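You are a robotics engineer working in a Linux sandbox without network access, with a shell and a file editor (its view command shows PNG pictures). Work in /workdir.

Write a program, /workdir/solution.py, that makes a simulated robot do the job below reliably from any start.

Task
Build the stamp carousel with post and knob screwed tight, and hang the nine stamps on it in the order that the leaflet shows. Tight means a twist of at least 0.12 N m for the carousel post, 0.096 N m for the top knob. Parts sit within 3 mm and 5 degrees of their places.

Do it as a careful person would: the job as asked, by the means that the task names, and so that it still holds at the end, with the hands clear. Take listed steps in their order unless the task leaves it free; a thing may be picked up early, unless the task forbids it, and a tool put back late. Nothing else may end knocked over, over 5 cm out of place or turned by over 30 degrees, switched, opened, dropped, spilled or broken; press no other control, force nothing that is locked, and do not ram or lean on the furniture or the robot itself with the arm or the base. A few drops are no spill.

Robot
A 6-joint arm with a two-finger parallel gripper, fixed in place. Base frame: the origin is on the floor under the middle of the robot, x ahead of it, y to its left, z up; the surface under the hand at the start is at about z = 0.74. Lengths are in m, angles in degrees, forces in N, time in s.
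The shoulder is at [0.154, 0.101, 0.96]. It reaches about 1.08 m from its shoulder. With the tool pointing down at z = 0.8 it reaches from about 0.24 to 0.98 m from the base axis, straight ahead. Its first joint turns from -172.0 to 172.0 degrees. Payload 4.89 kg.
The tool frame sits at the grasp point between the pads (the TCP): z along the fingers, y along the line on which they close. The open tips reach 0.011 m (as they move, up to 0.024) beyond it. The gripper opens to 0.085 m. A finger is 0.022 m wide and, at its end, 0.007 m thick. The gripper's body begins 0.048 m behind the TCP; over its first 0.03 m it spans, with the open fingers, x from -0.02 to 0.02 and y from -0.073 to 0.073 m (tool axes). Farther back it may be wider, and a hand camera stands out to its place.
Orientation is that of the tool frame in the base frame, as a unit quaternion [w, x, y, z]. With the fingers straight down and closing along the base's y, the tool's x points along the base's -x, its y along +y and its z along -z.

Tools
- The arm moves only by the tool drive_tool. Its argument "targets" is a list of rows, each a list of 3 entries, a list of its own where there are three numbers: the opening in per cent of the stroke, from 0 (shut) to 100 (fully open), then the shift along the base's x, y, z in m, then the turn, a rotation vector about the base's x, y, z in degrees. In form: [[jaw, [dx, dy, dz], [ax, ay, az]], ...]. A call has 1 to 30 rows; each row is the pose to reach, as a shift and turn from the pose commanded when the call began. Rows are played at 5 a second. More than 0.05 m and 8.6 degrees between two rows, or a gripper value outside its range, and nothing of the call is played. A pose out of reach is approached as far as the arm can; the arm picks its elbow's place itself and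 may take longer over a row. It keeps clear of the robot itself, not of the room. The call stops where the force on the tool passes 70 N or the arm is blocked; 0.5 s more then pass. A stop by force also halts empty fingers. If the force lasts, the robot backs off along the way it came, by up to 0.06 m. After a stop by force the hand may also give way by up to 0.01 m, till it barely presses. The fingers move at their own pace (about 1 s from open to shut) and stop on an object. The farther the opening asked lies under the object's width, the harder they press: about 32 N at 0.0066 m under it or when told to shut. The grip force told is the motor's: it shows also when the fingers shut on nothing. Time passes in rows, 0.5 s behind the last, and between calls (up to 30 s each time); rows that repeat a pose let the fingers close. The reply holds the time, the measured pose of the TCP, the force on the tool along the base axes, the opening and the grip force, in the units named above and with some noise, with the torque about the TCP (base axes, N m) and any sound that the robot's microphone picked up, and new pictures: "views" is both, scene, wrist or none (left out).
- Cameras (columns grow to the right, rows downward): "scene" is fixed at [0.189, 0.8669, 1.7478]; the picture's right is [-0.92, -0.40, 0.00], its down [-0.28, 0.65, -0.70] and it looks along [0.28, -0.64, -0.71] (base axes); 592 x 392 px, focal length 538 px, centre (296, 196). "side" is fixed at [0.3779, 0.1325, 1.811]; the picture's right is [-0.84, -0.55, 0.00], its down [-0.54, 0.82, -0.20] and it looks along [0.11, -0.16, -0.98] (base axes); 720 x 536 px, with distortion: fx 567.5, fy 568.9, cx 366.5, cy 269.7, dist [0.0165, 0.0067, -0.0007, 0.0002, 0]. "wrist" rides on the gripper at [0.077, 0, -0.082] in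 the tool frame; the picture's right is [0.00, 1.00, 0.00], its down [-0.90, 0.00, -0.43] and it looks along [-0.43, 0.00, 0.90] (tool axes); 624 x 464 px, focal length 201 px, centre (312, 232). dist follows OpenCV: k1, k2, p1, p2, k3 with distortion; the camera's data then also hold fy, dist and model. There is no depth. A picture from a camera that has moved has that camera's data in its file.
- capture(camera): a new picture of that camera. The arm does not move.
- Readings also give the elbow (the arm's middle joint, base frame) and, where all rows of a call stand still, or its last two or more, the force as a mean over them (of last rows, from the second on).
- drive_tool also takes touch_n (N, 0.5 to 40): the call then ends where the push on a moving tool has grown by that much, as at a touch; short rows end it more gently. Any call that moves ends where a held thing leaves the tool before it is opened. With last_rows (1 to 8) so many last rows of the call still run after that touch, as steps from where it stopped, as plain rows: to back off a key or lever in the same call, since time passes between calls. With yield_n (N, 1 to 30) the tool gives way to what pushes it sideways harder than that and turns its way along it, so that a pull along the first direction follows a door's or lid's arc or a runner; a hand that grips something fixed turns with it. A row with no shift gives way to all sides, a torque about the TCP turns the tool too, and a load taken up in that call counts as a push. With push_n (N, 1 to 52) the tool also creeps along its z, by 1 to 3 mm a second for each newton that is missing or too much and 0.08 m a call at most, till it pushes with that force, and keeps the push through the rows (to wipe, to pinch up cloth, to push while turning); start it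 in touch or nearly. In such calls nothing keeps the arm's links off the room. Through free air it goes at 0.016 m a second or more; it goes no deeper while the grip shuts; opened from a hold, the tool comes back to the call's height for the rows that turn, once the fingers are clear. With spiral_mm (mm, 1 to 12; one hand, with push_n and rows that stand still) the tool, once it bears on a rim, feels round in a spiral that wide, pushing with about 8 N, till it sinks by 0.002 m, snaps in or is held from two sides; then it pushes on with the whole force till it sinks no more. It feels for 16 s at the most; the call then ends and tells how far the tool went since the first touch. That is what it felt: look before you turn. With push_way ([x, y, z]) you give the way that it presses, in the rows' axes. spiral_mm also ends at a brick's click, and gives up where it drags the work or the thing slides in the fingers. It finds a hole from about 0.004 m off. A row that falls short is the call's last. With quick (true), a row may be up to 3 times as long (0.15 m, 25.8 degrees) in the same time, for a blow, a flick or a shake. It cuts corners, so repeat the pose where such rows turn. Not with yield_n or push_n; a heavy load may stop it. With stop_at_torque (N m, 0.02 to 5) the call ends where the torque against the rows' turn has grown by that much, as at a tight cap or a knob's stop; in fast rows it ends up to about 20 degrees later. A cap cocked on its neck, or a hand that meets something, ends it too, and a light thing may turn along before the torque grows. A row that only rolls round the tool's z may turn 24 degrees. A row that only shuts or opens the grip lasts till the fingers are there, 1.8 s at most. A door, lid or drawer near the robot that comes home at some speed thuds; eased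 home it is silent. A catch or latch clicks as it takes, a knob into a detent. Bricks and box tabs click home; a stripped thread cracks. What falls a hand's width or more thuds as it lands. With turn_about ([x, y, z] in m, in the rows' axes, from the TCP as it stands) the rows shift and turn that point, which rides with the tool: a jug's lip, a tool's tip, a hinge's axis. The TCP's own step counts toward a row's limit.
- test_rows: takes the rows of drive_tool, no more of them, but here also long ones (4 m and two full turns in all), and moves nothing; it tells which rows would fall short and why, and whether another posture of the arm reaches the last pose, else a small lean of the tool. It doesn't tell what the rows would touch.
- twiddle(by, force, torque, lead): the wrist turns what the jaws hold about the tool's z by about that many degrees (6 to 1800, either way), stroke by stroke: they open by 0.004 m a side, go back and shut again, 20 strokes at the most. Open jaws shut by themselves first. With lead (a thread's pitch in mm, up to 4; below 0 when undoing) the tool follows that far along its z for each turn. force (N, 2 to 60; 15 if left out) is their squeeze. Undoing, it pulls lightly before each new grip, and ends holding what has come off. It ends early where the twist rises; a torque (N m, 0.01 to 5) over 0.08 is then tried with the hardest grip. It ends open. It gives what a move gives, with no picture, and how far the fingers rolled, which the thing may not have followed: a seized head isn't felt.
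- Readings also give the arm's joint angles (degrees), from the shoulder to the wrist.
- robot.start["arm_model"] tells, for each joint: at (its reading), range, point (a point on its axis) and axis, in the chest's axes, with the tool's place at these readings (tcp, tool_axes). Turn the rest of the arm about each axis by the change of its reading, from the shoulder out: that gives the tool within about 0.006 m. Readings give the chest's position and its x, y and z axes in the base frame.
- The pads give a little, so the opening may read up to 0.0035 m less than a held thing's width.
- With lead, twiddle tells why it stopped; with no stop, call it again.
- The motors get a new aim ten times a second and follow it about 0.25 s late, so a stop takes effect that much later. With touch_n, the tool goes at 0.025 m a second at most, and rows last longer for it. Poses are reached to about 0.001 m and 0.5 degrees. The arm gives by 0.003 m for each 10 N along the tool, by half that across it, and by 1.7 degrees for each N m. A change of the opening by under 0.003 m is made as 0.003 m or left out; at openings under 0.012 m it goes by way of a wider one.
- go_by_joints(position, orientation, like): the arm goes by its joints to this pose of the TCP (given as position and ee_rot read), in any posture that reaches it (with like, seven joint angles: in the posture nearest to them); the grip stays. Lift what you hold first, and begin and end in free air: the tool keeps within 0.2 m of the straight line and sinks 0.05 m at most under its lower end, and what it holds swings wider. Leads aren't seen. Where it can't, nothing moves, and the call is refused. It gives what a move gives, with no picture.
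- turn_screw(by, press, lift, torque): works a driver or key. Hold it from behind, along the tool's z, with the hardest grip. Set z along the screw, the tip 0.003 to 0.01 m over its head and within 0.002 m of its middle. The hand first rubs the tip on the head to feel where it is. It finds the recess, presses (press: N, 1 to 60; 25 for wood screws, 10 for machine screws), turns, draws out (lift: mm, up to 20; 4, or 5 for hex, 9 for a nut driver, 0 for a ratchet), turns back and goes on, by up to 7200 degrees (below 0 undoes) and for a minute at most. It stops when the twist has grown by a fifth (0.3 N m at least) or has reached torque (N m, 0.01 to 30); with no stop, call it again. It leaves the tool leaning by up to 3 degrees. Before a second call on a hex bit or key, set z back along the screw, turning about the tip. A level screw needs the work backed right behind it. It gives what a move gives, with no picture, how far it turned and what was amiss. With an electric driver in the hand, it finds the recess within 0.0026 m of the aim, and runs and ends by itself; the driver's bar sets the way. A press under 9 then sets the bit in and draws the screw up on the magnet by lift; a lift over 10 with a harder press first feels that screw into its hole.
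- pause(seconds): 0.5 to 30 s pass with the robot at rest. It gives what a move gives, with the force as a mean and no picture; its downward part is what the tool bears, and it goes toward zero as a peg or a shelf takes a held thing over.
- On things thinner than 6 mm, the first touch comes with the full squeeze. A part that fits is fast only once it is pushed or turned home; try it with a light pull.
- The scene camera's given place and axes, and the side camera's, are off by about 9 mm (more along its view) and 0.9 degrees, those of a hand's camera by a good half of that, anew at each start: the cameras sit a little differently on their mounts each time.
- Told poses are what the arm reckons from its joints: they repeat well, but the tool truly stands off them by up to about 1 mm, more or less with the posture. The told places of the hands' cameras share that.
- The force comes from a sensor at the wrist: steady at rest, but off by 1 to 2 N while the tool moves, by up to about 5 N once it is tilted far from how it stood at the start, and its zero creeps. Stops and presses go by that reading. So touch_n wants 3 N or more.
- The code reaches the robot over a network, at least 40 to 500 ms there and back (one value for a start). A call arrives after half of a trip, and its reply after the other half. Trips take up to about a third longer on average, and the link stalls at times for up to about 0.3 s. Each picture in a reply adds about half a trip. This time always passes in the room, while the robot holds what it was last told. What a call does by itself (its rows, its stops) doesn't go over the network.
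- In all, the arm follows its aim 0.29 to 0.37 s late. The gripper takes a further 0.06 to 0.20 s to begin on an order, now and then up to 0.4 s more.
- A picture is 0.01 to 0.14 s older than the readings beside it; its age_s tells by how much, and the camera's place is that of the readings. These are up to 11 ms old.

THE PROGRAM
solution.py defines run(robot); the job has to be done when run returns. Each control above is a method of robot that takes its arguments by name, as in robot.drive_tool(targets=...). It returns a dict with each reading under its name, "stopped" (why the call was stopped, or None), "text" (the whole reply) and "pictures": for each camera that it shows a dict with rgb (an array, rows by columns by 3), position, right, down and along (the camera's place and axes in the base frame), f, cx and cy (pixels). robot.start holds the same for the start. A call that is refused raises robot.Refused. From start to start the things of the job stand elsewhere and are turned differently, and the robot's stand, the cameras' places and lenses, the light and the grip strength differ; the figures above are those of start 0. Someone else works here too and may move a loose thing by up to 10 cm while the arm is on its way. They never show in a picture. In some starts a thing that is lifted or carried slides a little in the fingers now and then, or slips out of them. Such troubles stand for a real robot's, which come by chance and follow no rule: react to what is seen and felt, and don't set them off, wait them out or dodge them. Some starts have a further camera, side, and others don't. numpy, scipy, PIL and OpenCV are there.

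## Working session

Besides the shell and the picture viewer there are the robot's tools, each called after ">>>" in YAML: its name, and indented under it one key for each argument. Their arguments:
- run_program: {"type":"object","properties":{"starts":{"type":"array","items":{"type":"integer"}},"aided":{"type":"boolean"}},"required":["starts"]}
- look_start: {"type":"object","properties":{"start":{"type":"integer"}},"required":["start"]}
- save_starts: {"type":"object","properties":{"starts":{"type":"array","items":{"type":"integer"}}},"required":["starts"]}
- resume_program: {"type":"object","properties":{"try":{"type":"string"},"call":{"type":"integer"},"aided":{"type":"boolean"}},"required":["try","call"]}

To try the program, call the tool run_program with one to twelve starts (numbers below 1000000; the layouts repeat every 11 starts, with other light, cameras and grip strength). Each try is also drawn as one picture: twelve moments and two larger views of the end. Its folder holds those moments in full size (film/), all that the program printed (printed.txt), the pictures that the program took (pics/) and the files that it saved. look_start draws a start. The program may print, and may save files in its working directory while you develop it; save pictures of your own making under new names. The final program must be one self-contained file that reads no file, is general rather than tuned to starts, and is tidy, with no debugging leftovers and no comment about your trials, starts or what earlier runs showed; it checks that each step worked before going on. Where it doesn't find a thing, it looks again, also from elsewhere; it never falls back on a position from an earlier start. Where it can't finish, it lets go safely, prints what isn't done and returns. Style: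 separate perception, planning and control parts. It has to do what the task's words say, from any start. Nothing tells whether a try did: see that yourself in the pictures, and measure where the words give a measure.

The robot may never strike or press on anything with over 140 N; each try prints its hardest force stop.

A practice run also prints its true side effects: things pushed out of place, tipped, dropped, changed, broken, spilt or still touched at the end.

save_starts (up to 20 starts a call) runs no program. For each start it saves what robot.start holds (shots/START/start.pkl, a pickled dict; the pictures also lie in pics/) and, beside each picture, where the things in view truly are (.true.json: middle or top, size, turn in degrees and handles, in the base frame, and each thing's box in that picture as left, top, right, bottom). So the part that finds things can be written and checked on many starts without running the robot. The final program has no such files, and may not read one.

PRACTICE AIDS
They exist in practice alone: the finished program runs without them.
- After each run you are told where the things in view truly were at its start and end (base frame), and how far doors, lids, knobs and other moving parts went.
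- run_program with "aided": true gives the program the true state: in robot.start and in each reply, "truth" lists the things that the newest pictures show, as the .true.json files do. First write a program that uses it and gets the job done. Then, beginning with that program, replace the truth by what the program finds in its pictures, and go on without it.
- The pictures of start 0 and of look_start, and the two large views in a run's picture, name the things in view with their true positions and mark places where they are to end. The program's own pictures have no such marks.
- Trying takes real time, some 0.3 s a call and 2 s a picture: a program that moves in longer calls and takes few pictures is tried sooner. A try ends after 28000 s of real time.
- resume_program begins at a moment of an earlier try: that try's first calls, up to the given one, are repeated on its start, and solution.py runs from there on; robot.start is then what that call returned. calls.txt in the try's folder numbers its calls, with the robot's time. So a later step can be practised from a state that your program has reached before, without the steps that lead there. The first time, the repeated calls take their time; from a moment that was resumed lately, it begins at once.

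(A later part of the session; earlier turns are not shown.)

```bash
cd /workdir && cat src/c_find.py
```

```text
def probes(shape, poses, eye):
    """For each pose, points that lie on the part's colour and points that lie just beside it."""
    origins, axes = poses[:, None, :3, 3], poses[:, None, :3, 2]
    if isinstance(shape, Disc):
        on = np.vstack([ring(share * shape.radius, 3 * MM, count) for share, count in ((0.5, 6), (0.93, 19))])
        return apply(poses, on), apply(poses, ring(shape.radius + 6 * MM, 0, 19))
    ray = unit(origins + axes * shape.height / 2 - eye)
    sideways = unit(np.cross(axes, ray) + 1e-6)
    lengthways = np.cross(ray, sideways)
    low, high = np.minimum(shape.painted, shape.height)
    heights = np.linspace(low, high, 19)[1::2, None]
    spine, radii = origins + heights * axes, shape.radius_at(heights)
    if shape is FOOT:
        turns = ring(1.0, 0.0, 16)
        return origins + (shape.radius - 5 * MM) * turns + 10 * MM * UP, origins + (shape.radius + 7 * MM) * turns
    on = [spine + side * radii * sideways for side in (-0.65, 0, 0.65)]
    beside = [spine + side * (shape.radius + 4 * MM) * sideways for side in (-1, 1)]
    facing = np.abs((axes * ray).sum(-1, keepdims=True))
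    for height, way in ((0, -1), (shape.height, 1)):
        end = origins + height * axes + way * (facing * shape.radius + 4 * MM) * lengthways
        beside += [end + side * shape.radius * sideways for side in (-0.7, -0.25, 0.25, 0.7)]
        if low <= height <= high:
            on.append(origins + height * axes + way * (0.7 * facing * shape.radius_at(height) - 2 * MM) * lengthways)
    return np.concatenate(on, 1), np.concatenate(beside, 1)


def colour_at(looks, colour, points_of):
    """How much of that colour the unhidden points show, and how many points are unhidden."""
    hits = seen = 0.0
    for view, cover in looks:
        points = points_of(view)
        pixels = view.project(points)
        weights = (sample(cover, pixels) < points[..., 2] - 5 * MM) * np.minimum(0.3 / length(points - view.eye), 1) ** 2
        hits = hits + (weights * sample(view.share(colour), pixels)).mean(-1)
        seen = seen + weights.mean(-1)
    return hits / (seen + 0.02), seen


def streak(looks, shape, poses):
    """Near 1 where the pictures show a streak of the part's width, whatever its colour."""
    heights = np.linspace(0, shape.height, 33)[1::2, None]
    spine = poses[:, None, :3, 3] + heights * poses[:, None, :3, 2]
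    hits = seen = 0.0
    for view, cover in looks:
        aside = (shape.radius_at(heights) + 3.5 * MM) * unit(np.cross(poses[:, None, :3, 2], spine - view.eye))
        pixels = view.project(np.stack([spine - aside, spine, spine + aside]))
        left, middle, right = sample(view.image, pixels)
        contrast = np.minimum(length(middle - left), length(middle - right)) - 0.5 * length(left - right)
        weights = (sample(cover, pixels) < spine[..., 2]).all(0)
        hits = hits + (weights * np.clip(contrast / 20, 0, 1)).mean(-1)
        seen = seen + weights.mean(-1)
    return hits / (seen + 0.15)


def likeness(looks, part, poses):
    """Near 1 where the pictures show the part's colour within its outline and not beside it."""
    if part.colour == "mirror":
        return streak(looks, part.shape, poses)
    points = {view: probes(part.shape, poses, view.eye) for view, _ in looks}
    on, seen = colour_at(looks, part.colour, lambda view: points[view][0])
    beside, _ = colour_at(looks, part.colour, lambda view: points[view][1])
    return (on - beside) * np.minimum(seen / 0.2, 1)


def looks_at(views, place, others):
    """The views that have a place well within the picture, with what covers it in each."""
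    return [(view, view.cover(others)) for view in views
            if np.all(np.abs(view.project(place) - view.centre) < view.centre - 4)]


def best_spin(looks, disc, pose):
    """The disc's pose, spun so that its keyholes lie on edges."""
    spins = np.arange(0, disc.slot_pitch, 1.5)
    poses, scores = pose @ frame(np.zeros(3), spins), np.zeros(len(spins))
    in_holes = length(disc.edges[0][:, :2]) < disc.radius - 2 * MM
    for view, cover in looks:
        for i, spun in enumerate(poses):
            points, outward = (v[in_holes] for v in disc.outline(apply(invert(spun), view.eye[None])[0]))
            pixels, normals = edge_pixels(view, spun, points, outward)
            steps = np.minimum(view.steps(pixels, normals, 1.0)[1].max(1), 40)
            scores[i] += (steps - 10) @ (sample(cover, pixels) < spun[2, 3] + 7 * MM)
    return poses[np.argmax(scores)]


def settle(looks, shape, pose, reaches=(4, 3, 2, 1.5)):
    """Fits a resting part to the pictures' edges. Returns its pose and the edges' support."""
    lying = 30 < lean_of(pose) < 150
    pivot = pose[:3, 3] + pose[:3, 2] * shape.height / 2
    tipping = unit(np.cross(UP, pose[:3, 2]))

    def posed(x):
        return rigid(pivot + x[:3], x[3] * UP + x[4] * tipping) @ frame(-pivot) @ pose

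    spread = [10 * MM, 10 * MM, (1.5 if lying else 0.05) * MM, 15, 2.0 if lying else 1e-3]
    fitted, support = fit_edges(lambda x: [(*look, shape, posed(x)) for look in looks], np.zeros(5), spread, reaches)
    return posed(fitted), support


def rate(looks, part, pose):
    """Fits a resting part from that pose on. Returns the fitted pose and a rating up to 2."""
    near = sorted(looks, key=lambda look: length(look[0].eye - pose[:3, 3]))[:5]
    if isinstance(part.shape, Disc):
        pose = best_spin(near, part.shape, pose)
    pose, support = settle(near, part.shape, pose)
    return pose, likeness(looks, part, pose[None])[0] + support - 0.001 * lean_of(pose)


def search(views, part, others, places):
    """Looks for a part at rest on any of the places. Returns its pose and a rating up to 2."""
    shape, looks = part.shape, [(view, view.cover(others)) for view in views]
    key = shape.grips[-1, 0] if shape in (STAMP, POST) else shape.height / 2
    wide = shape.radius > 30 * MM
    best = None, 0.0
    for lean in shape.rests:
        lift = shape.rest_height(lean) + key * np.cos(np.radians(lean))
        keys = places + lift * UP
        core = ring(0.7 * shape.radius if wide else 3 * MM, 0, 5)
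        keys = keys[colour_at(looks, part.colour, lambda view: keys[:, None] + core[:2])[0] > 0.15]
        core, halo = keys[:, None] + core, keys[:, None] + ring(shape.radius + 9 * MM, 0, 7)
        inner, seen = colour_at(looks, part.colour, lambda view: core)
        promise = (inner - 0.7 * colour_at(looks, part.colour, lambda view: halo)[0]) * np.minimum(seen / 0.2, 1)
        for other in others:
            promise[other.shape.distance(apply(invert(other.pose), keys)) < 3 * MM] = 0
        order = np.argsort(-promise)[:3000 if lean % 180 == 0 else 300]
        keys = keys[order[promise[order] > 0.1]]
        if not len(keys):
            continue
        yaws = np.arange(0, 360, 4 if shape is POST else 10) if lean % 180 else np.zeros(1)
        poses = (frame(keys[:, None], yaws, lean) @ frame(-key * UP)).reshape(-1, 4, 4)
        for pose in front_runners(poses, likeness(looks, part, poses), shape):
            best = max(best, rate(looks, part, pose), key=lambda fit: fit[1])
    return best


def front_runners(poses, scores, shape):
    """The few best poses that differ from each other."""
    ends = apply(poses, np.outer([0, shape.height], UP))
    scores = np.where(scores > scores.max() - 0.25, scores, -np.inf)
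    for _ in range(3):
        best = np.argmax(scores)
        if scores[best] > 0.1:
            yield poses[best]
        scores[length(ends - ends[best]).max(1) < 6 * MM] = -np.inf


def fit_grip(view, part, expected):
    """How the part lies in the tool frame, by the picture. Returns that and a rating up to 2."""
    looks = [(view, view.cover())]
    pads = np.array([0, 0, 14 * MM])

    def gripped(x):
        return frame(pads + x[..., :3], 0, x[..., 3]) @ frame(-pads) @ expected @ frame(np.zeros(3), x[..., 4])

    slides = np.array(list(itertools.product(
        np.arange(-8, 9, 2) * MM, [0], np.arange(-4, 13, 2) * MM, np.arange(-30, 31, 3), [0])))
    scores = likeness(looks, part, view.tool @ gripped(slides)) - 0.002 * np.abs(slides) @ [2e3, 0, 2e3, 1, 0]
    best = expected, 0.0
    for start, handicap in ((np.zeros(5), 0.0), (slides[np.argmax(scores)], 0.1)):
        fitted, support = fit_edges(lambda x: [(*looks[0], part.shape, view.tool @ gripped(x))],
                                    start, [3 * MM, 0.5 * MM, 3 * MM, 4, 3], (5, 3, 2, 1.5))
        rating = likeness(looks, part, view.tool @ gripped(fitted)[None])[0] + support - handicap
        if rating > best[1]:
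            best = gripped(fitted), rating
    return best


def calibrate(sight, views, parts, height, free):
    """Fits the camera's seat on its mount, the board's height and the parts' places together.

    free: how far the seat may change, as three shifts and three turns about the tool's axes.
    Returns the board's height.
    """
    mount, to_camera = sight.mount, views[0].told[:3, :3].T @ views[0].tool[:3, :3]
    looks = [looks_at(views, part.middle, [p for p in parts if p is not part]) for part in parts]
    poses = [part.pose for part in parts]

    def arrange(x):
        sight.mount = mount @ rigid(to_camera @ x[:3], to_camera @ x[3:6])
        for part, pose, (dx, dy, spin) in zip(parts, poses, x[7:].reshape(-1, 3)):
            part.pose = frame([dx, dy, x[6]]) @ pose @ frame(np.zeros(3), spin)
        return [(*look, part.shape, part.pose) for part, seen in zip(parts, looks) for look in seen]

    spread = [*free, free[2]] + [8 * MM, 8 * MM, 2] * len(parts)
    fitted, support = fit_edges(arrange, np.zeros(len(spread)), spread, (12, 9, 6, 4, 2.5, 1.5, 1.5))
    arrange(fitted)
    return height + fitted[6], support


def corners_of(edges):
    """Where each of the board's edges meets the next."""
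    normals = np.array([edge.pose[:2, 0] for edge in edges])
    offsets = np.array([edge.pose[:2, 0] @ edge.pose[:2, 3] for edge in edges])
    return np.array([np.linalg.solve(normals[[k - 1, k]], offsets[[k - 1, k]]) for k in range(4)])


def grid(low, high, step):
    xs, ys = (np.arange(low[i], high[i], step) for i in range(2))
    return np.stack(np.meshgrid(xs, ys, [0.0], indexing="ij"), -1)[:, :, 0]


def largest_patch(mask):
    patches, count = ndimage.label(mask)
    return patches == 1 + np.argmax(np.bincount(patches.ravel(), minlength=2)[1:]) if count else mask


def find_board(view):
    """The green board's colour and the corners of what the view shows of it, or None."""
    points = grid((0.1, -1.0), (1.3, 1.0), 4 * MM) + (TABLE_HEIGHT + BOARD_THICKNESS) * UP
    pixels = view.project(points)
    colours = sample(view.image, pixels)
    red, green, blue = np.moveaxis(colours, -1, 0)
    mask = (green > 1.22 * red) & (green > 1.04 * blue) & (green > 30) & (sample(view.cover(), pixels) == 0)
    mask = largest_patch(ndimage.binary_opening(mask, iterations=2))
    if mask.sum() < 600:
        return None
    corners = cv2.boxPoints(cv2.minAreaRect(points[mask][:, :2].astype(np.float32)))
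    return np.median(colours[mask], 0), corners.astype(float)


class Bench:
    """The board, the bare table round it, and how high the things beyond may stand."""

    CELL = 5 * MM

    def __init__(self, corners, height):
        self.height = height
        self.centre = np.append(corners.mean(0), height)
        sides = sorted(np.diff(corners[:3], axis=0), key=length)
        self.half = length(np.array(sides)) / 2
        self.board = frame(self.centre * [1, 1, 0], wrap(bearing(sides[0]), 180))
        self.cells = grid(self.centre - (0.45, 0.85, 0), self.centre + (0.6, 0.85, 0), self.CELL)
        self.bare = self.inset(self.cells) > -0.10
        self.relief = self.surface(self.cells)

    def edges(self):
        turns = [(90 * k, self.half[k % 2], self.half[1 - k % 2]) for k in range(4)]
        return [Part("board", Edge(along), "board", self.board @ frame(out * heading(turn) + self.height * UP, turn))
                for turn, out, along in turns]

    def inset(self, points):
        """How far within the board's edge the points lie."""
        return (self.half - np.abs(apply(invert(self.board), points)[..., :2])).min(-1)

    def surface(self, points):
        return self.height - BOARD_THICKNESS * (self.inset(points) < 0)

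    def _look_up(self, values, points):
        return sample(values, ((points - self.cells[0, 0]) / self.CELL)[..., 1::-1])

    def clearance(self, points):
        """Height of the points over the table and what stands beyond its bare part."""
        return points[..., 2] - self._look_up(self.relief, points)

    def places(self, step, near=None, within=np.inf):
        """Points of the board and the bare table where a part could rest."""
        points = grid(self.cells[0, 0], self.cells[-1, -1], step).reshape(-1, 3)
        points = points[self._look_up(self.bare, points)]
        if near is not None:
            points = points[length((points - near)[:, :2]) < within]
        return points + np.outer(self.surface(points), UP)

    def survey(self, views):
        """Marks the bare table. The leaflet leans back behind it; other things count as walls."""
        points = self.cells + self.surface(self.cells)[..., None] * UP
        ground, paper = np.zeros((2,) + points.shape[:2], bool)
        for view in views:
            pixels = view.project(points)
            shown = (sample(view.cover(), pixels) == 0) & (length(points - view.eye) < 0.6)
            lit = sample(view.image[..., 1], pixels) > 0.8 * view.sight.palette.board_colour[1]
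            ground |= shown & lit & (sample(view.share("wood"), pixels) > 0.7)
            paper |= shown & (sample(view.share("white"), pixels) > 0.7)
        ground = ndimage.binary_opening(ground | (self.inset(points) > -0.01), iterations=2)
        self.bare = ndimage.binary_fill_holes(ndimage.binary_closing(largest_patch(ground), np.ones((15, 15))))
        ahead, across = np.moveaxis(apply(invert(self.board), self.cells)[..., :2], -1, 0)
        beside_board = np.abs(across) < self.half[1]
        beyond = ndimage.distance_transform_edt(~self.bare) * self.CELL
        rise = np.where(self.bare | (ahead < -self.half[0]), 0, np.minimum(0.11 + 0.5 * beyond, 0.2))
        rise = ndimage.maximum_filter(rise, 9)
        depth = leaflet_depth(paper & ~self.bare & beside_board & (ahead > self.half[0]), ahead, across)
        rise = np.where(np.isnan(depth), rise, np.clip(1.8 * (depth + 0.01), 0, 0.28))
        self.relief = self.surface(self.cells) + rise


def leaflet_depth(paper, ahead, across):
    """How far each cell lies behind the leaflet's lower edge; NaN away from the leaflet."""
    paper = largest_patch(ndimage.binary_closing(paper, iterations=2))
    columns = np.flatnonzero(paper.sum(0) > 6)
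    if len(columns) < 20:
        return np.full(paper.shape, np.nan)
    front = paper[:, columns].argmax(0), columns
    starts = ahead[front] - np.linspace(-0.4, 0.4, 81)[:, None] * across[front]
    inliers = np.abs(starts - np.percentile(starts, 25, axis=1, keepdims=True)) < 6 * MM
    on_edge = inliers[np.argmax(inliers.sum(1))]
    sideways = across[front][on_edge]
    depth = ahead - np.polyval(np.polyfit(sideways, ahead[front][on_edge], 1), across)
    return np.where((across > sideways.min() - 0.04) & (across < sideways.max() + 0.04) & (depth > -0.03), depth, np.nan)


class Scene:
    """Where all parts are believed to be. A pose of None marks a part that has to be found."""

    FOUND = 1.05

    def __init__(self, bench, parts):
        self.bench, self.parts = bench, parts

    def others(self, part):
        return [other for other in self.parts if other.pose is not None and other is not part]

    def lost(self):
        return [part for part in self.parts if part.pose is None]

    def find(self, part, views, near=None, within=np.inf):
        """The part's pose on the table by these views, away from its believed place, or None."""
        step = 4 * MM if near is None else 3 * MM
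        pose, rating = search(views, part, self.others(None), self.bench.places(step, near, within))
        return pose if rating > self.FOUND else None

    def follow(self, part, views):
        """Finds a part anew round its believed place. Returns whether it is still there."""
        believed, others = part.pose, self.others(part)
        kept, kept_rating = rate([(view, view.cover(others)) for view in views], part, believed)
        found, rating = search(views, part, others, self.bench.places(3 * MM, part.middle, 0.17))
        part.pose, rating = (kept, kept_rating) if kept_rating > rating - 0.05 else (found, rating)
        if rating < self.FOUND:
            part.pose = None
            return False
        ends = np.outer([0, part.shape.height], UP)
        return length(apply(part.pose, ends) - apply(believed, ends)).max() < 5 * MM

    def shows(self, views, part):
        """Whether the part is at its believed place; None if the views do not tell."""
        looks = looks_at([view for view in views if length(view.eye - part.middle) < 0.42], part.middle, self.others(part))
        if not looks:
            return None
        _, seen = colour_at(looks, part.colour, lambda view: probes(part.shape, part.pose[None], view.eye)[0])
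        if seen[0] < 0.5:
            return None
        return bool(likeness(looks, part, part.pose[None])[0] > (0.1 if part.shape is POST else 0.3))

    def review(self, views, near=None, skip=None):
        """Follows up loose parts that have been moved, or that have turned up near a place."""
        for part in self.parts:
            if not part.loose or part is skip:
                continue
            there = False if part.pose is None else self.shows(views, part)
            if there is False:
                part.pose = None
                part.pose = self.find(part, views)
            elif there is None and near is not None and length(part.middle - near) < 0.22:
                pose = self.find(part, views, near, 0.09)
                part.pose = part.pose if pose is None else pose

    def measure(self, views, part):
        """How far a mounted part is seen from its believed place, and a rating up to 2."""
        looks = looks_at(views, part.middle, self.others(part))
        if not looks:
            return np.zeros(3), 0.0
        play = 1.5 * MM if part.shape is STAMP else 0.3 * MM
        shift, support = fit_edges(lambda x: [(*look, part.shape, frame(x) @ part.pose) for look in looks],
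                                   np.zeros(3), [play, play, 3 * MM], (4, 3, 2, 1.5))
        return shift, support + likeness(looks, part, (frame(shift) @ part.pose)[None])[0]

    def follow_turn(self, views, disc, stamps):
        """Follows a mounted disc's turning, by its keyholes and the stamps that hang in them."""
        centre, group = disc.pose[:3, 3].copy(), [disc, *stamps]
        looks = [looks_at(views, part.middle, self.others(part)) for part in group]
        spins = np.arange(-30, 30.1, 1.0)
        scores = sum((likeness(seen, stamp, about(centre, spins) @ stamp.pose)
                      for stamp, seen in zip(stamps, looks[1:]) if seen), np.zeros(len(spins)))
        starts = [0.0]
        if scores.max() > 0.5:
            starts.append(spins[np.argmax(scores)])
        elif not stamps:
            starts.append(wrap(bearing(best_spin(looks[0], disc.shape, disc.pose)[:3, 0]) - bearing(disc.pose[:3, 0]), disc.shape.slot_pitch))

        def arrange(x):
            motion = frame(x[1:]) @ about(centre, x[0])
            return [(*look, part.shape, motion @ part.pose) for part, seen in zip(group, looks) for look in seen]

        if looks[0]:
            fits = [fit_edges(arrange, [start, 0, 0, 0], [3, 0.3 * MM, 0.3 * MM, MM], (4, 3, 2, 1.5)) for start in starts]
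            (spin, *_), support = max(fits, key=lambda fit: fit[1])
            if support > 0.3:
                for part in group:
                    part.pose = about(centre, spin) @ part.pose
```

```bash
cd /workdir && cat src/d_plan.py src/e_control.py
```

```text
# ======================================================================================
# Planning
# ======================================================================================

YAWS = np.arange(-210.0, 181.0, 15.0)
LEAST_GAP = 3 * MM
ROOMY_GAP = 14 * MM
CEILING = 0.34
CARRY_HEIGHT = 0.085
RELEASE = 18 * MM


class Reach:
    """The arm's kinematics in its working posture, from the model that the robot gives."""

    def __init__(self, start):
        model = start["arm_model"]
        points, side = np.array(model["point"]), np.array(model["axis"][1])
        self.shoulder = points[0] + start["chest position"]
        self.upper_arm, self.forearm = (length(np.cross(points[b] - points[a], side)) for a, b in ((1, 3), (3, 4)))
        self.offset = (points[5] - points[0]) @ side
        self.wrist = length(points[6] - points[5])
        self.hand = length(model["tcp"] - points[6])
        self.limits = np.array(model["range"])[[0, 1, 3, 4, 5, 6]] + np.outer([10, 5, 14, 8, 0, 5], [1, -1])
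        self.limits[4] = 25, 155

    def links(self, hands):
        """Points along wrist and forearm for each hand pose, or None if one is out of reach."""
        frames = hand_frame(hands)
        across, along = frames[:, :3, 0], frames[:, :3, 2]
        outer = frames[:, :3, 3] - self.hand * along - self.shoulder
        swing = bearing(outer) - np.degrees(np.arcsin(np.minimum(self.offset / length(outer[:, :2]), 1)))
        ahead, side = heading(swing), heading(swing + 90)
        back = unit(np.cross(side, along))
        inner = outer + self.wrist * back
        out, high = (inner * ahead).sum(1), inner[:, 2]
        bend = np.arccos(np.clip((out ** 2 + high ** 2 - self.upper_arm ** 2 - self.forearm ** 2)
                                 / (2 * self.upper_arm * self.forearm), -1, 1))
        lift = np.arctan2(out, high) - np.arctan2(self.forearm * np.sin(bend), self.upper_arm + self.forearm * np.cos(bend))
        nod = lift + bend + np.arctan2((along * ahead).sum(1), -along[:, 2])
        roll = np.degrees(np.arctan2((np.cross(back, across) * along).sum(1), (back * across).sum(1)))
        roll = swing - hands[:, 3] + wrap(roll - swing + hands[:, 3])
        joints = np.stack([swing, *np.degrees([lift, bend, nod, np.arccos((side * along).sum(1))]), roll], 1)
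        if np.any((joints < self.limits[:, 0]) | (joints > self.limits[:, 1])):
            return None
        elbow = self.upper_arm * (np.sin(lift)[:, None] * ahead + np.cos(lift)[:, None] * UP)
        end = inner - self.offset * side
        return self.shoulder + np.stack([outer, inner, end, 0.7 * end + 0.3 * elbow], 1)


@functools.lru_cache(None)
def hand_points(opening):
    """Points over the hand and its camera in the tool frame, and the radius round each."""
    boxes = [[[[(x, y, z) for x in xs] for y in ys] for z in zs]
             for xs, ys, zs in (((60, 100), (-14, 14), (-75, -115)), ((-55, -30), (-20, 20), (-83, -125)))]
    blends = [np.linspace([1, 0], [0, 1], count) for count in (4, 2, 3)]
    points = np.einsum("ai,bj,ck,nijkx->nabcx", *blends, np.vstack([hand_blocks(opening), np.array(boxes) * MM]))
    points = np.unique(points.reshape(-1, 3).round(4), axis=0)
    body = np.outer(np.arange(-0.09, -0.22, -0.025), UP)
    return np.vstack([points, body]), np.concatenate([np.zeros(len(points)), np.full(len(body), 0.04)])


def between(waypoints, step, turn):
    """Hand poses along straight lines through the waypoints, the first one left out."""
    poses = []
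    for start, end in zip(waypoints, waypoints[1:]):
        change = end - start
        count = int(np.ceil(max(length(change[:3]) / step, length(change[3:]) / turn, 1)))
        poses.extend(np.linspace(start, end, count + 1)[1:])
    return np.array(poses)


def shifted(hand, shift):
    return hand + np.append(shift, [0, 0])


def drawn_back(hand, floor):
    """The pose from which the hand comes in along its fingers, and to which it draws back."""
    along = hand_frame(hand)[:3, 2]
    return shifted(hand, -along * np.clip((hand[2] - floor - 0.115) / along[2], 0.075, 0.14))


def holding(grip, origin, yaws, lean=0.0):
    """For each yaw, the hand pose that puts a held part's bottom at `origin` with that lean."""
    hands = np.zeros((len(yaws), 5))
    hands[:, 3] = yaws
    hands[:, 4] = wrap(180 + np.degrees(np.arctan2(grip[0, 2], grip[2, 2])) - lean)
    hands[:, :3] = origin - (hand_frame(hands) @ grip)[:, :3, 3]
    return hands


def centred(grip, height):
    """The grip once the pads have brought the part's axis midway between them."""
    lean = np.degrees(np.arctan2(grip[0, 2], grip[2, 2]))
    leaning = frame((grip[:3, 3] + height * grip[:3, 2]) * [1, 0, 1], 0, lean)
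    return leaning @ frame(-height * UP, bearing(leaning[:3, :3].T @ grip[:3, 0]))


@dataclass
class Load:
    """A part in the hand: its frame in the tool's, and the opening that holds it."""
    part: Part
    grip: np.ndarray
    width: float


@dataclass
class Grasp:
    """Where the hand takes a part, how wide it comes, and how high on the part it closes."""
    hand: np.ndarray
    opening: float
    height: float
    load: Load


class Planner:
    """Chooses grasps, set-down places and routes that keep clear of all that is known."""

    def __init__(self, reach, bench, parts, axis):
        self.reach, self.bench, self.parts, self.axis = reach, bench, parts, axis

    def gap(self, waypoints, opening, load=None, near=()):
        """The least room round the hand and its load on the way; below 0 if it cannot go there.

        The table and the parts in `near` may be come close to; the load may end or begin on them.
        """
        hands = np.vstack([waypoints[0], *between(waypoints, 15 * MM, 8)])
        links = self.reach.links(hands)
        if links is None:
            return -np.inf
        frames = hand_frame(hands)
        points, radii = hand_points(round(opening, 3))
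        points = np.concatenate([apply(frames, points), links], 1).reshape(-1, 3)
        radii = np.tile(np.append(radii, np.full(links.shape[1], 0.062)), len(hands))
        carried = apply(frames @ load.grip, load.part.shape.skin) if load else np.zeros((1, 0, 3))
        ends, carried = carried[[0, -1]].reshape(-1, 3), carried.reshape(-1, 3)
        gaps = [np.min(self.bench.clearance(points) - radii) + 0.75 * ROOMY_GAP,
                np.min(self.bench.clearance(carried), initial=1.0) + ROOMY_GAP]
        for part in self.parts:
            if part.pose is None or (load and part is load.part):
                continue
            allowance = 5 * MM if part in near else 0.0
            gaps.append(room(part, points, radii) + allowance)
            if not (allowance and room(part, ends) < LEAST_GAP):
                gaps.append(room(part, carried) + allowance)
        return min(gaps)

    def delivery_gap(self, waypoints, load, near=()):
        """The least room when the load is brought that way and let go, and the hand draws back."""
        leaving = [waypoints[-1], drawn_back(waypoints[-1], self.bench.height)]
        return min(self.gap(waypoints, load.width, load, near), self.gap(leaving, load.width + RELEASE, near=near))

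    def route(self, start, goal, opening, load=None):
        """Waypoints that rise, cross as low as is safe and come down on the goal."""
        floor, known = self.bench.height, [part for part in self.parts if part.pose is not None]
        near, hang = [part for part in known if not part.loose], 0.03
        if load:
            skins = [apply(hand_frame(hand) @ load.grip, load.part.shape.skin) for hand in (start, goal)]
            near += [part for part in known if room(part, skins[0]) < LEAST_GAP]
            hang = max(hand[2] - skin[:, 2].min() for hand, skin in zip((start, goal), skins))
        heights = np.append(np.arange(floor + CARRY_HEIGHT + hang, floor + CEILING, 0.035), floor + CEILING)
        sideways = unit(np.cross(goal[:3] - start[:3], UP))
        outwards = unit((start[:3] - self.axis) * [1, 1, 0])
        best, best_gap = None, LEAST_GAP
        for departure in ([start], [start] + [shifted(start, 3 * MM * UP + out * outwards) for out in (0, 0.06)]):
            for height in heights:
                first, last = (shifted(hand, max(height - hand[2], 0) * UP) for hand in (departure[-1], goal))
                if min(self.gap(way, opening, load, near) for way in (departure + [first], [last, goal])) < 0:
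                    continue
                detours = [[shifted((first + last) / 2, side * sideways)] for side in (0.07, -0.07, 0.15, -0.15)]
                for via in [[]] + detours:
                    gap = self.gap([first, *via, last], opening, load)
                    if gap > best_gap:
                        best, best_gap = departure[1:] + [first, *via, last, goal], gap
                    if gap > ROOMY_GAP:
                        return best
            if best:
                return best
        raise Trouble("there is no free way for the hand")

    def grasps(self, part, pitches, handy_yaws):
        """The free ways to take a part at these pitches, the better ones first."""
        shape, lean = part.shape, lean_of(part.pose)
        lying = 30 < lean < 150
        yaws = bearing(part.pose[:3, 2]) + np.arange(-360, 361, 180) if lying else YAWS
        options = []
        for (height, bite, width), pitch, yaw in itertools.product(shape.grips[-1:] if lying else shape.grips[:1], pitches, yaws):
            point = part.pose[:3, 3] + height * part.pose[:3, 2]
            floor = part.pose[2, 3] + Disc.PLATE if isinstance(shape, Disc) else self.bench.surface(point[None])[0]
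            slant = np.radians(abs(pitch))
            bite = min(bite, (point[2] - floor - 1.5 * MM - 11 * MM * np.sin(slant)) / np.cos(slant))
            hand = np.array([*point, yaw, pitch])
            hand = shifted(hand, (bite - finger_tip(width)) * hand_frame(hand)[:3, 2])
            load = Load(part, invert(hand_frame(hand)) @ part.pose, width)
            for spare in (22 * MM, 12 * MM):
                gap = self.gap([drawn_back(hand, self.bench.height), hand], width + spare, near=[part])
                if gap > LEAST_GAP:
                    cost = np.abs(yaw - np.array(handy_yaws)).sum() / 120 + abs(pitch) / 15 - 400 * min(gap, ROOMY_GAP) - 100 * spare
                    options.append((cost, Grasp(hand, width + spare, height, load)))
                if gap > ROOMY_GAP / 2:
                    break
        return [grasp for _, grasp in sorted(options, key=lambda option: option[0])]

    def raising_grasps(self, part, handy_yaw):
        """The free ways to take a lying part so that a tilt of the hand stands it up."""
        half = lean_of(part.pose) / 2
        grasps = self.grasps(part, (-half, half, 8 - half, half - 8), [handy_yaw])
        grasps = [grasp for grasp in grasps if abs(holding(grasp.load.grip, UP, [0])[0, 4]) < 60]
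        return sorted(grasps, key=lambda grasp: grasp.hand[4] > 0)

    def set_down(self, load, hand, lean):
        """A hand pose that sets the load down in the open at that lean, fit to be taken again, or None."""
        shape, axis = load.part.shape, self.axis
        lean = min((lean, -lean), key=lambda signed: abs(holding(load.grip, UP, [0], signed)[0, 4]))
        if abs(holding(load.grip, UP, [0], lean)[0, 4]) > 72:
            return None
        lengthways = np.sin(np.radians(lean)) * shape.height / 2
        extent = shape.radius + abs(lengthways)
        spots = self.bench.places(15 * MM)
        spots = spots[(self.bench.inset(spots) > extent + 5 * MM) & (length(spots - axis) > 0.15 + extent)]
        others = [part for part in self.parts if part.pose is not None and part is not load.part]
        space = np.min([part.shape.distance(apply(invert(part.pose), spots + 0.01 * UP)) for part in others], 0) - extent
        costs = length(spots - hand[:3]) - 8 * np.minimum(space, 0.05) + 3 * np.maximum(spots[:, 0] - axis[0] - 0.05, 0)
        yaws = sorted(YAWS[::2], key=lambda yaw: abs(yaw - hand[3]))
        best, best_cost = None, np.inf
        for index in [i for i in np.argsort(costs) if space[i] > 12 * MM][:90:3]:
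            for placed in holding(load.grip, spots[index] + shape.rest_height(abs(lean)) * UP, yaws, lean):
                placed = shifted(placed, -lengthways * heading(placed[3]))
                cost = costs[index] + abs(placed[3] - hand[3]) / 2000
                if cost - 20 * ROOMY_GAP >= best_cost:
                    continue
                gap = self.delivery_gap([shifted(placed, 0.06 * UP), placed], load)
                cost -= 20 * min(gap, ROOMY_GAP)
                if gap > 2 * LEAST_GAP and cost < best_cost:
                    laid = replace(load.part, pose=hand_frame(placed) @ load.grip)
                    if not 30 < abs(lean) < 150 or self.raising_grasps(laid, placed[3]):
                        best, best_cost = placed, cost
        return best

    def restaging(self, part, hand):
        """A grasp and a lean to set the part down at: upright if it can be, else a step towards it."""
        lean, tries = lean_of(part.pose), [((0,), 0), ((-20, 20), 0), ((-35, 35), 0), ((-55, -70), 0)]
        if lean > 150:
            tries = [((-45, 45), 90), ((0, -20, 20), 180)]
        elif lean > 30:
            tries = [(None, 0), ((0, -15, 15), lean), ((-35, 35), lean)]
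        for pitches, new_lean in tries:
            grasps = self.grasps(part, pitches, [hand[3]]) if pitches else self.raising_grasps(part, hand[3])
            for grasp in grasps[:3]:
                if self.set_down(grasp.load, grasp.hand, new_lean) is not None:
                    return grasp, new_lean
        raise Trouble("there is no room to take it")


def best_of(ways, gaps, costs):
    """Of several ways, the one that is free and costs least."""
    gaps = np.array(gaps)
    if gaps.max() < LEAST_GAP:
        raise Trouble("something is in the way")
    return ways[np.argmin(np.where(gaps >= LEAST_GAP, costs - 300 * np.clip(gaps, 0, ROOMY_GAP), np.inf))]


def room(part, points, radii=0.0):
    """The least distance between a part and a set of points or balls."""
    radii = np.broadcast_to(radii, len(points))
    close = length(points - part.middle) < part.shape.radius + part.shape.height / 2 + radii + 2 * ROOMY_GAP
    return np.min(part.shape.distance(apply(invert(part.pose), points[close])) - radii[close], initial=2 * ROOMY_GAP)


# ======================================================================================
# Control
# ======================================================================================

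class Arm:
    """Moves the hand, keeps the latest readings and watches over what it holds."""

    ROWS_PER_CALL = 20

    def __init__(self, robot, sight):
        self.robot, self.sight, self.reply = robot, sight, robot.start
        self.opening = STROKE
        self.load = None

    @property
    def tool(self):
        return tool_frame(self.reply)

    @property
    def hand(self):
        tool, joints = self.tool, self.reply["joint angles"]
        rough_yaw = joints[0] - joints[-1]
        yaw = rough_yaw + wrap(bearing(tool[:3, 1]) - 90 - rough_yaw)
        return np.array([*tool[:3, 3], yaw, np.degrees(np.arctan2(tool[:3, 2] @ heading(yaw), -tool[2, 2]))])

    @property
    def load_pose(self):
        return self.tool @ self.load.grip

    def _call(self, control, **arguments):
        try:
            self.reply = getattr(self.robot, control)(**arguments)
        except self.robot.Refused as refusal:
            raise Trouble(f"the robot refused: {refusal}") from refusal
        stopped = self.reply["stopped"] or ""
        if self.load and ("left the tool" in stopped or self.reply["width"] < self.load.width - 6 * MM):
            self.load = None
            raise Trouble("it slipped out of the fingers")
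        return stopped

    def _row(self, shift=(0, 0, 0), turn=(0, 0, 0)):
        return [float(100 * self.opening / STROKE), [float(v) for v in shift], [float(v) for v in turn]]

    def _play(self, hands, **options):
        """Plays the poses as rows. Returns why it was stopped, or an empty text."""
        for first in range(0, len(hands), self.ROWS_PER_CALL):
            tool, frames = self.tool, hand_frame(hands[first:first + self.ROWS_PER_CALL])
            turns = Rotation.from_matrix(frames[:, :3, :3] @ tool[:3, :3].T).as_rotvec(degrees=True)
            rows = [self._row(shift, turn) for shift, turn in zip(frames[:, :3, 3] - tool[:3, 3], turns)]
            stopped = self._call("drive_tool", targets=rows + rows[-1:], **options)
            if stopped:
                return stopped
        return ""

    def move(self, waypoints, step=0.035):
        """Goes through free air, pausing at each corner so as not to cut it."""
        hands, here = [], self.hand
        for waypoint in waypoints:
            if waypoint is waypoints[-1] or np.any(np.abs(waypoint - here) > [MM, MM, MM, 0.5, 0.5]):
                hands += [*between([here, waypoint], step, 7.5), waypoint, waypoint]
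                here = waypoint
        stopped = self._play(np.array(hands[:-1]))
        if stopped or length(self.hand[:3] - here[:3]) > 5 * MM:
            raise Trouble(f"the hand did not get to its goal: {stopped}")

    def trim(self, goal):
        """Sets the hand exactly on a pose that it is already close to."""
        for _ in range(3):
            if np.all(np.abs(goal - self.hand) < [0.25 * MM, 0.25 * MM, MM, 0.4, 0.25]):
                return
            self.move([goal], 0.02)

    def feel(self, goal, force=4.0, step=4 * MM):
        """Goes slowly to the goal or up to a touch. Returns whether it touched."""
        return bool(self._play(between([self.hand, goal], step, 3), touch_n=force))

    def wriggle_down(self, width):
        """Feels round in a spiral, pressing lightly downwards, until the load sinks."""
        self._call("drive_tool", targets=[self._row()] * 3, push_n=6, push_way=[0, 0, -1], spiral_mm=width / MM)

    def set_opening(self, opening):
        """Opens or shuts the fingers in place. Returns the width between them."""
        self.load, self.opening = None, min(opening, STROKE)
        self._call("drive_tool", targets=[self._row()] * 3)
        return self.reply["width"]

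    def look(self):
        self._call("drive_tool", targets=[self._row()], views="wrist")
        return View(self.reply, self.sight)

    def screw_in(self, lead, torque):
        """Turns what it holds clockwise until that gets hard. Returns whether it did."""
        self.load = None
        for _ in range(4):
            stopped = self._call("twiddle", by=1800, force=20, torque=torque, lead=lead)
            self.opening = self.reply["width"]
            if stopped:
                return True
        return False

    def twist(self):
        """The mean torque about the vertical."""
        readings = []
        for _ in range(5):
            self._call("pause", seconds=0.5)
            readings.append(self.reply["wrist_torque"][2])
        return np.mean(readings)

    def wrench(self, point, angle, torque):
        """Turns clockwise about the vertical through a point, up to a torque. Returns the torque reached."""
        before = self.twist()
        rows = [self._row(turn=(0, 0, -turned)) for turned in np.linspace(0, angle, 31)[1:]]
        self._call("drive_tool", targets=rows, turn_about=(point - self.hand[:3]).tolist(), stop_at_torque=torque)
        return abs(self.twist() - before)
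```

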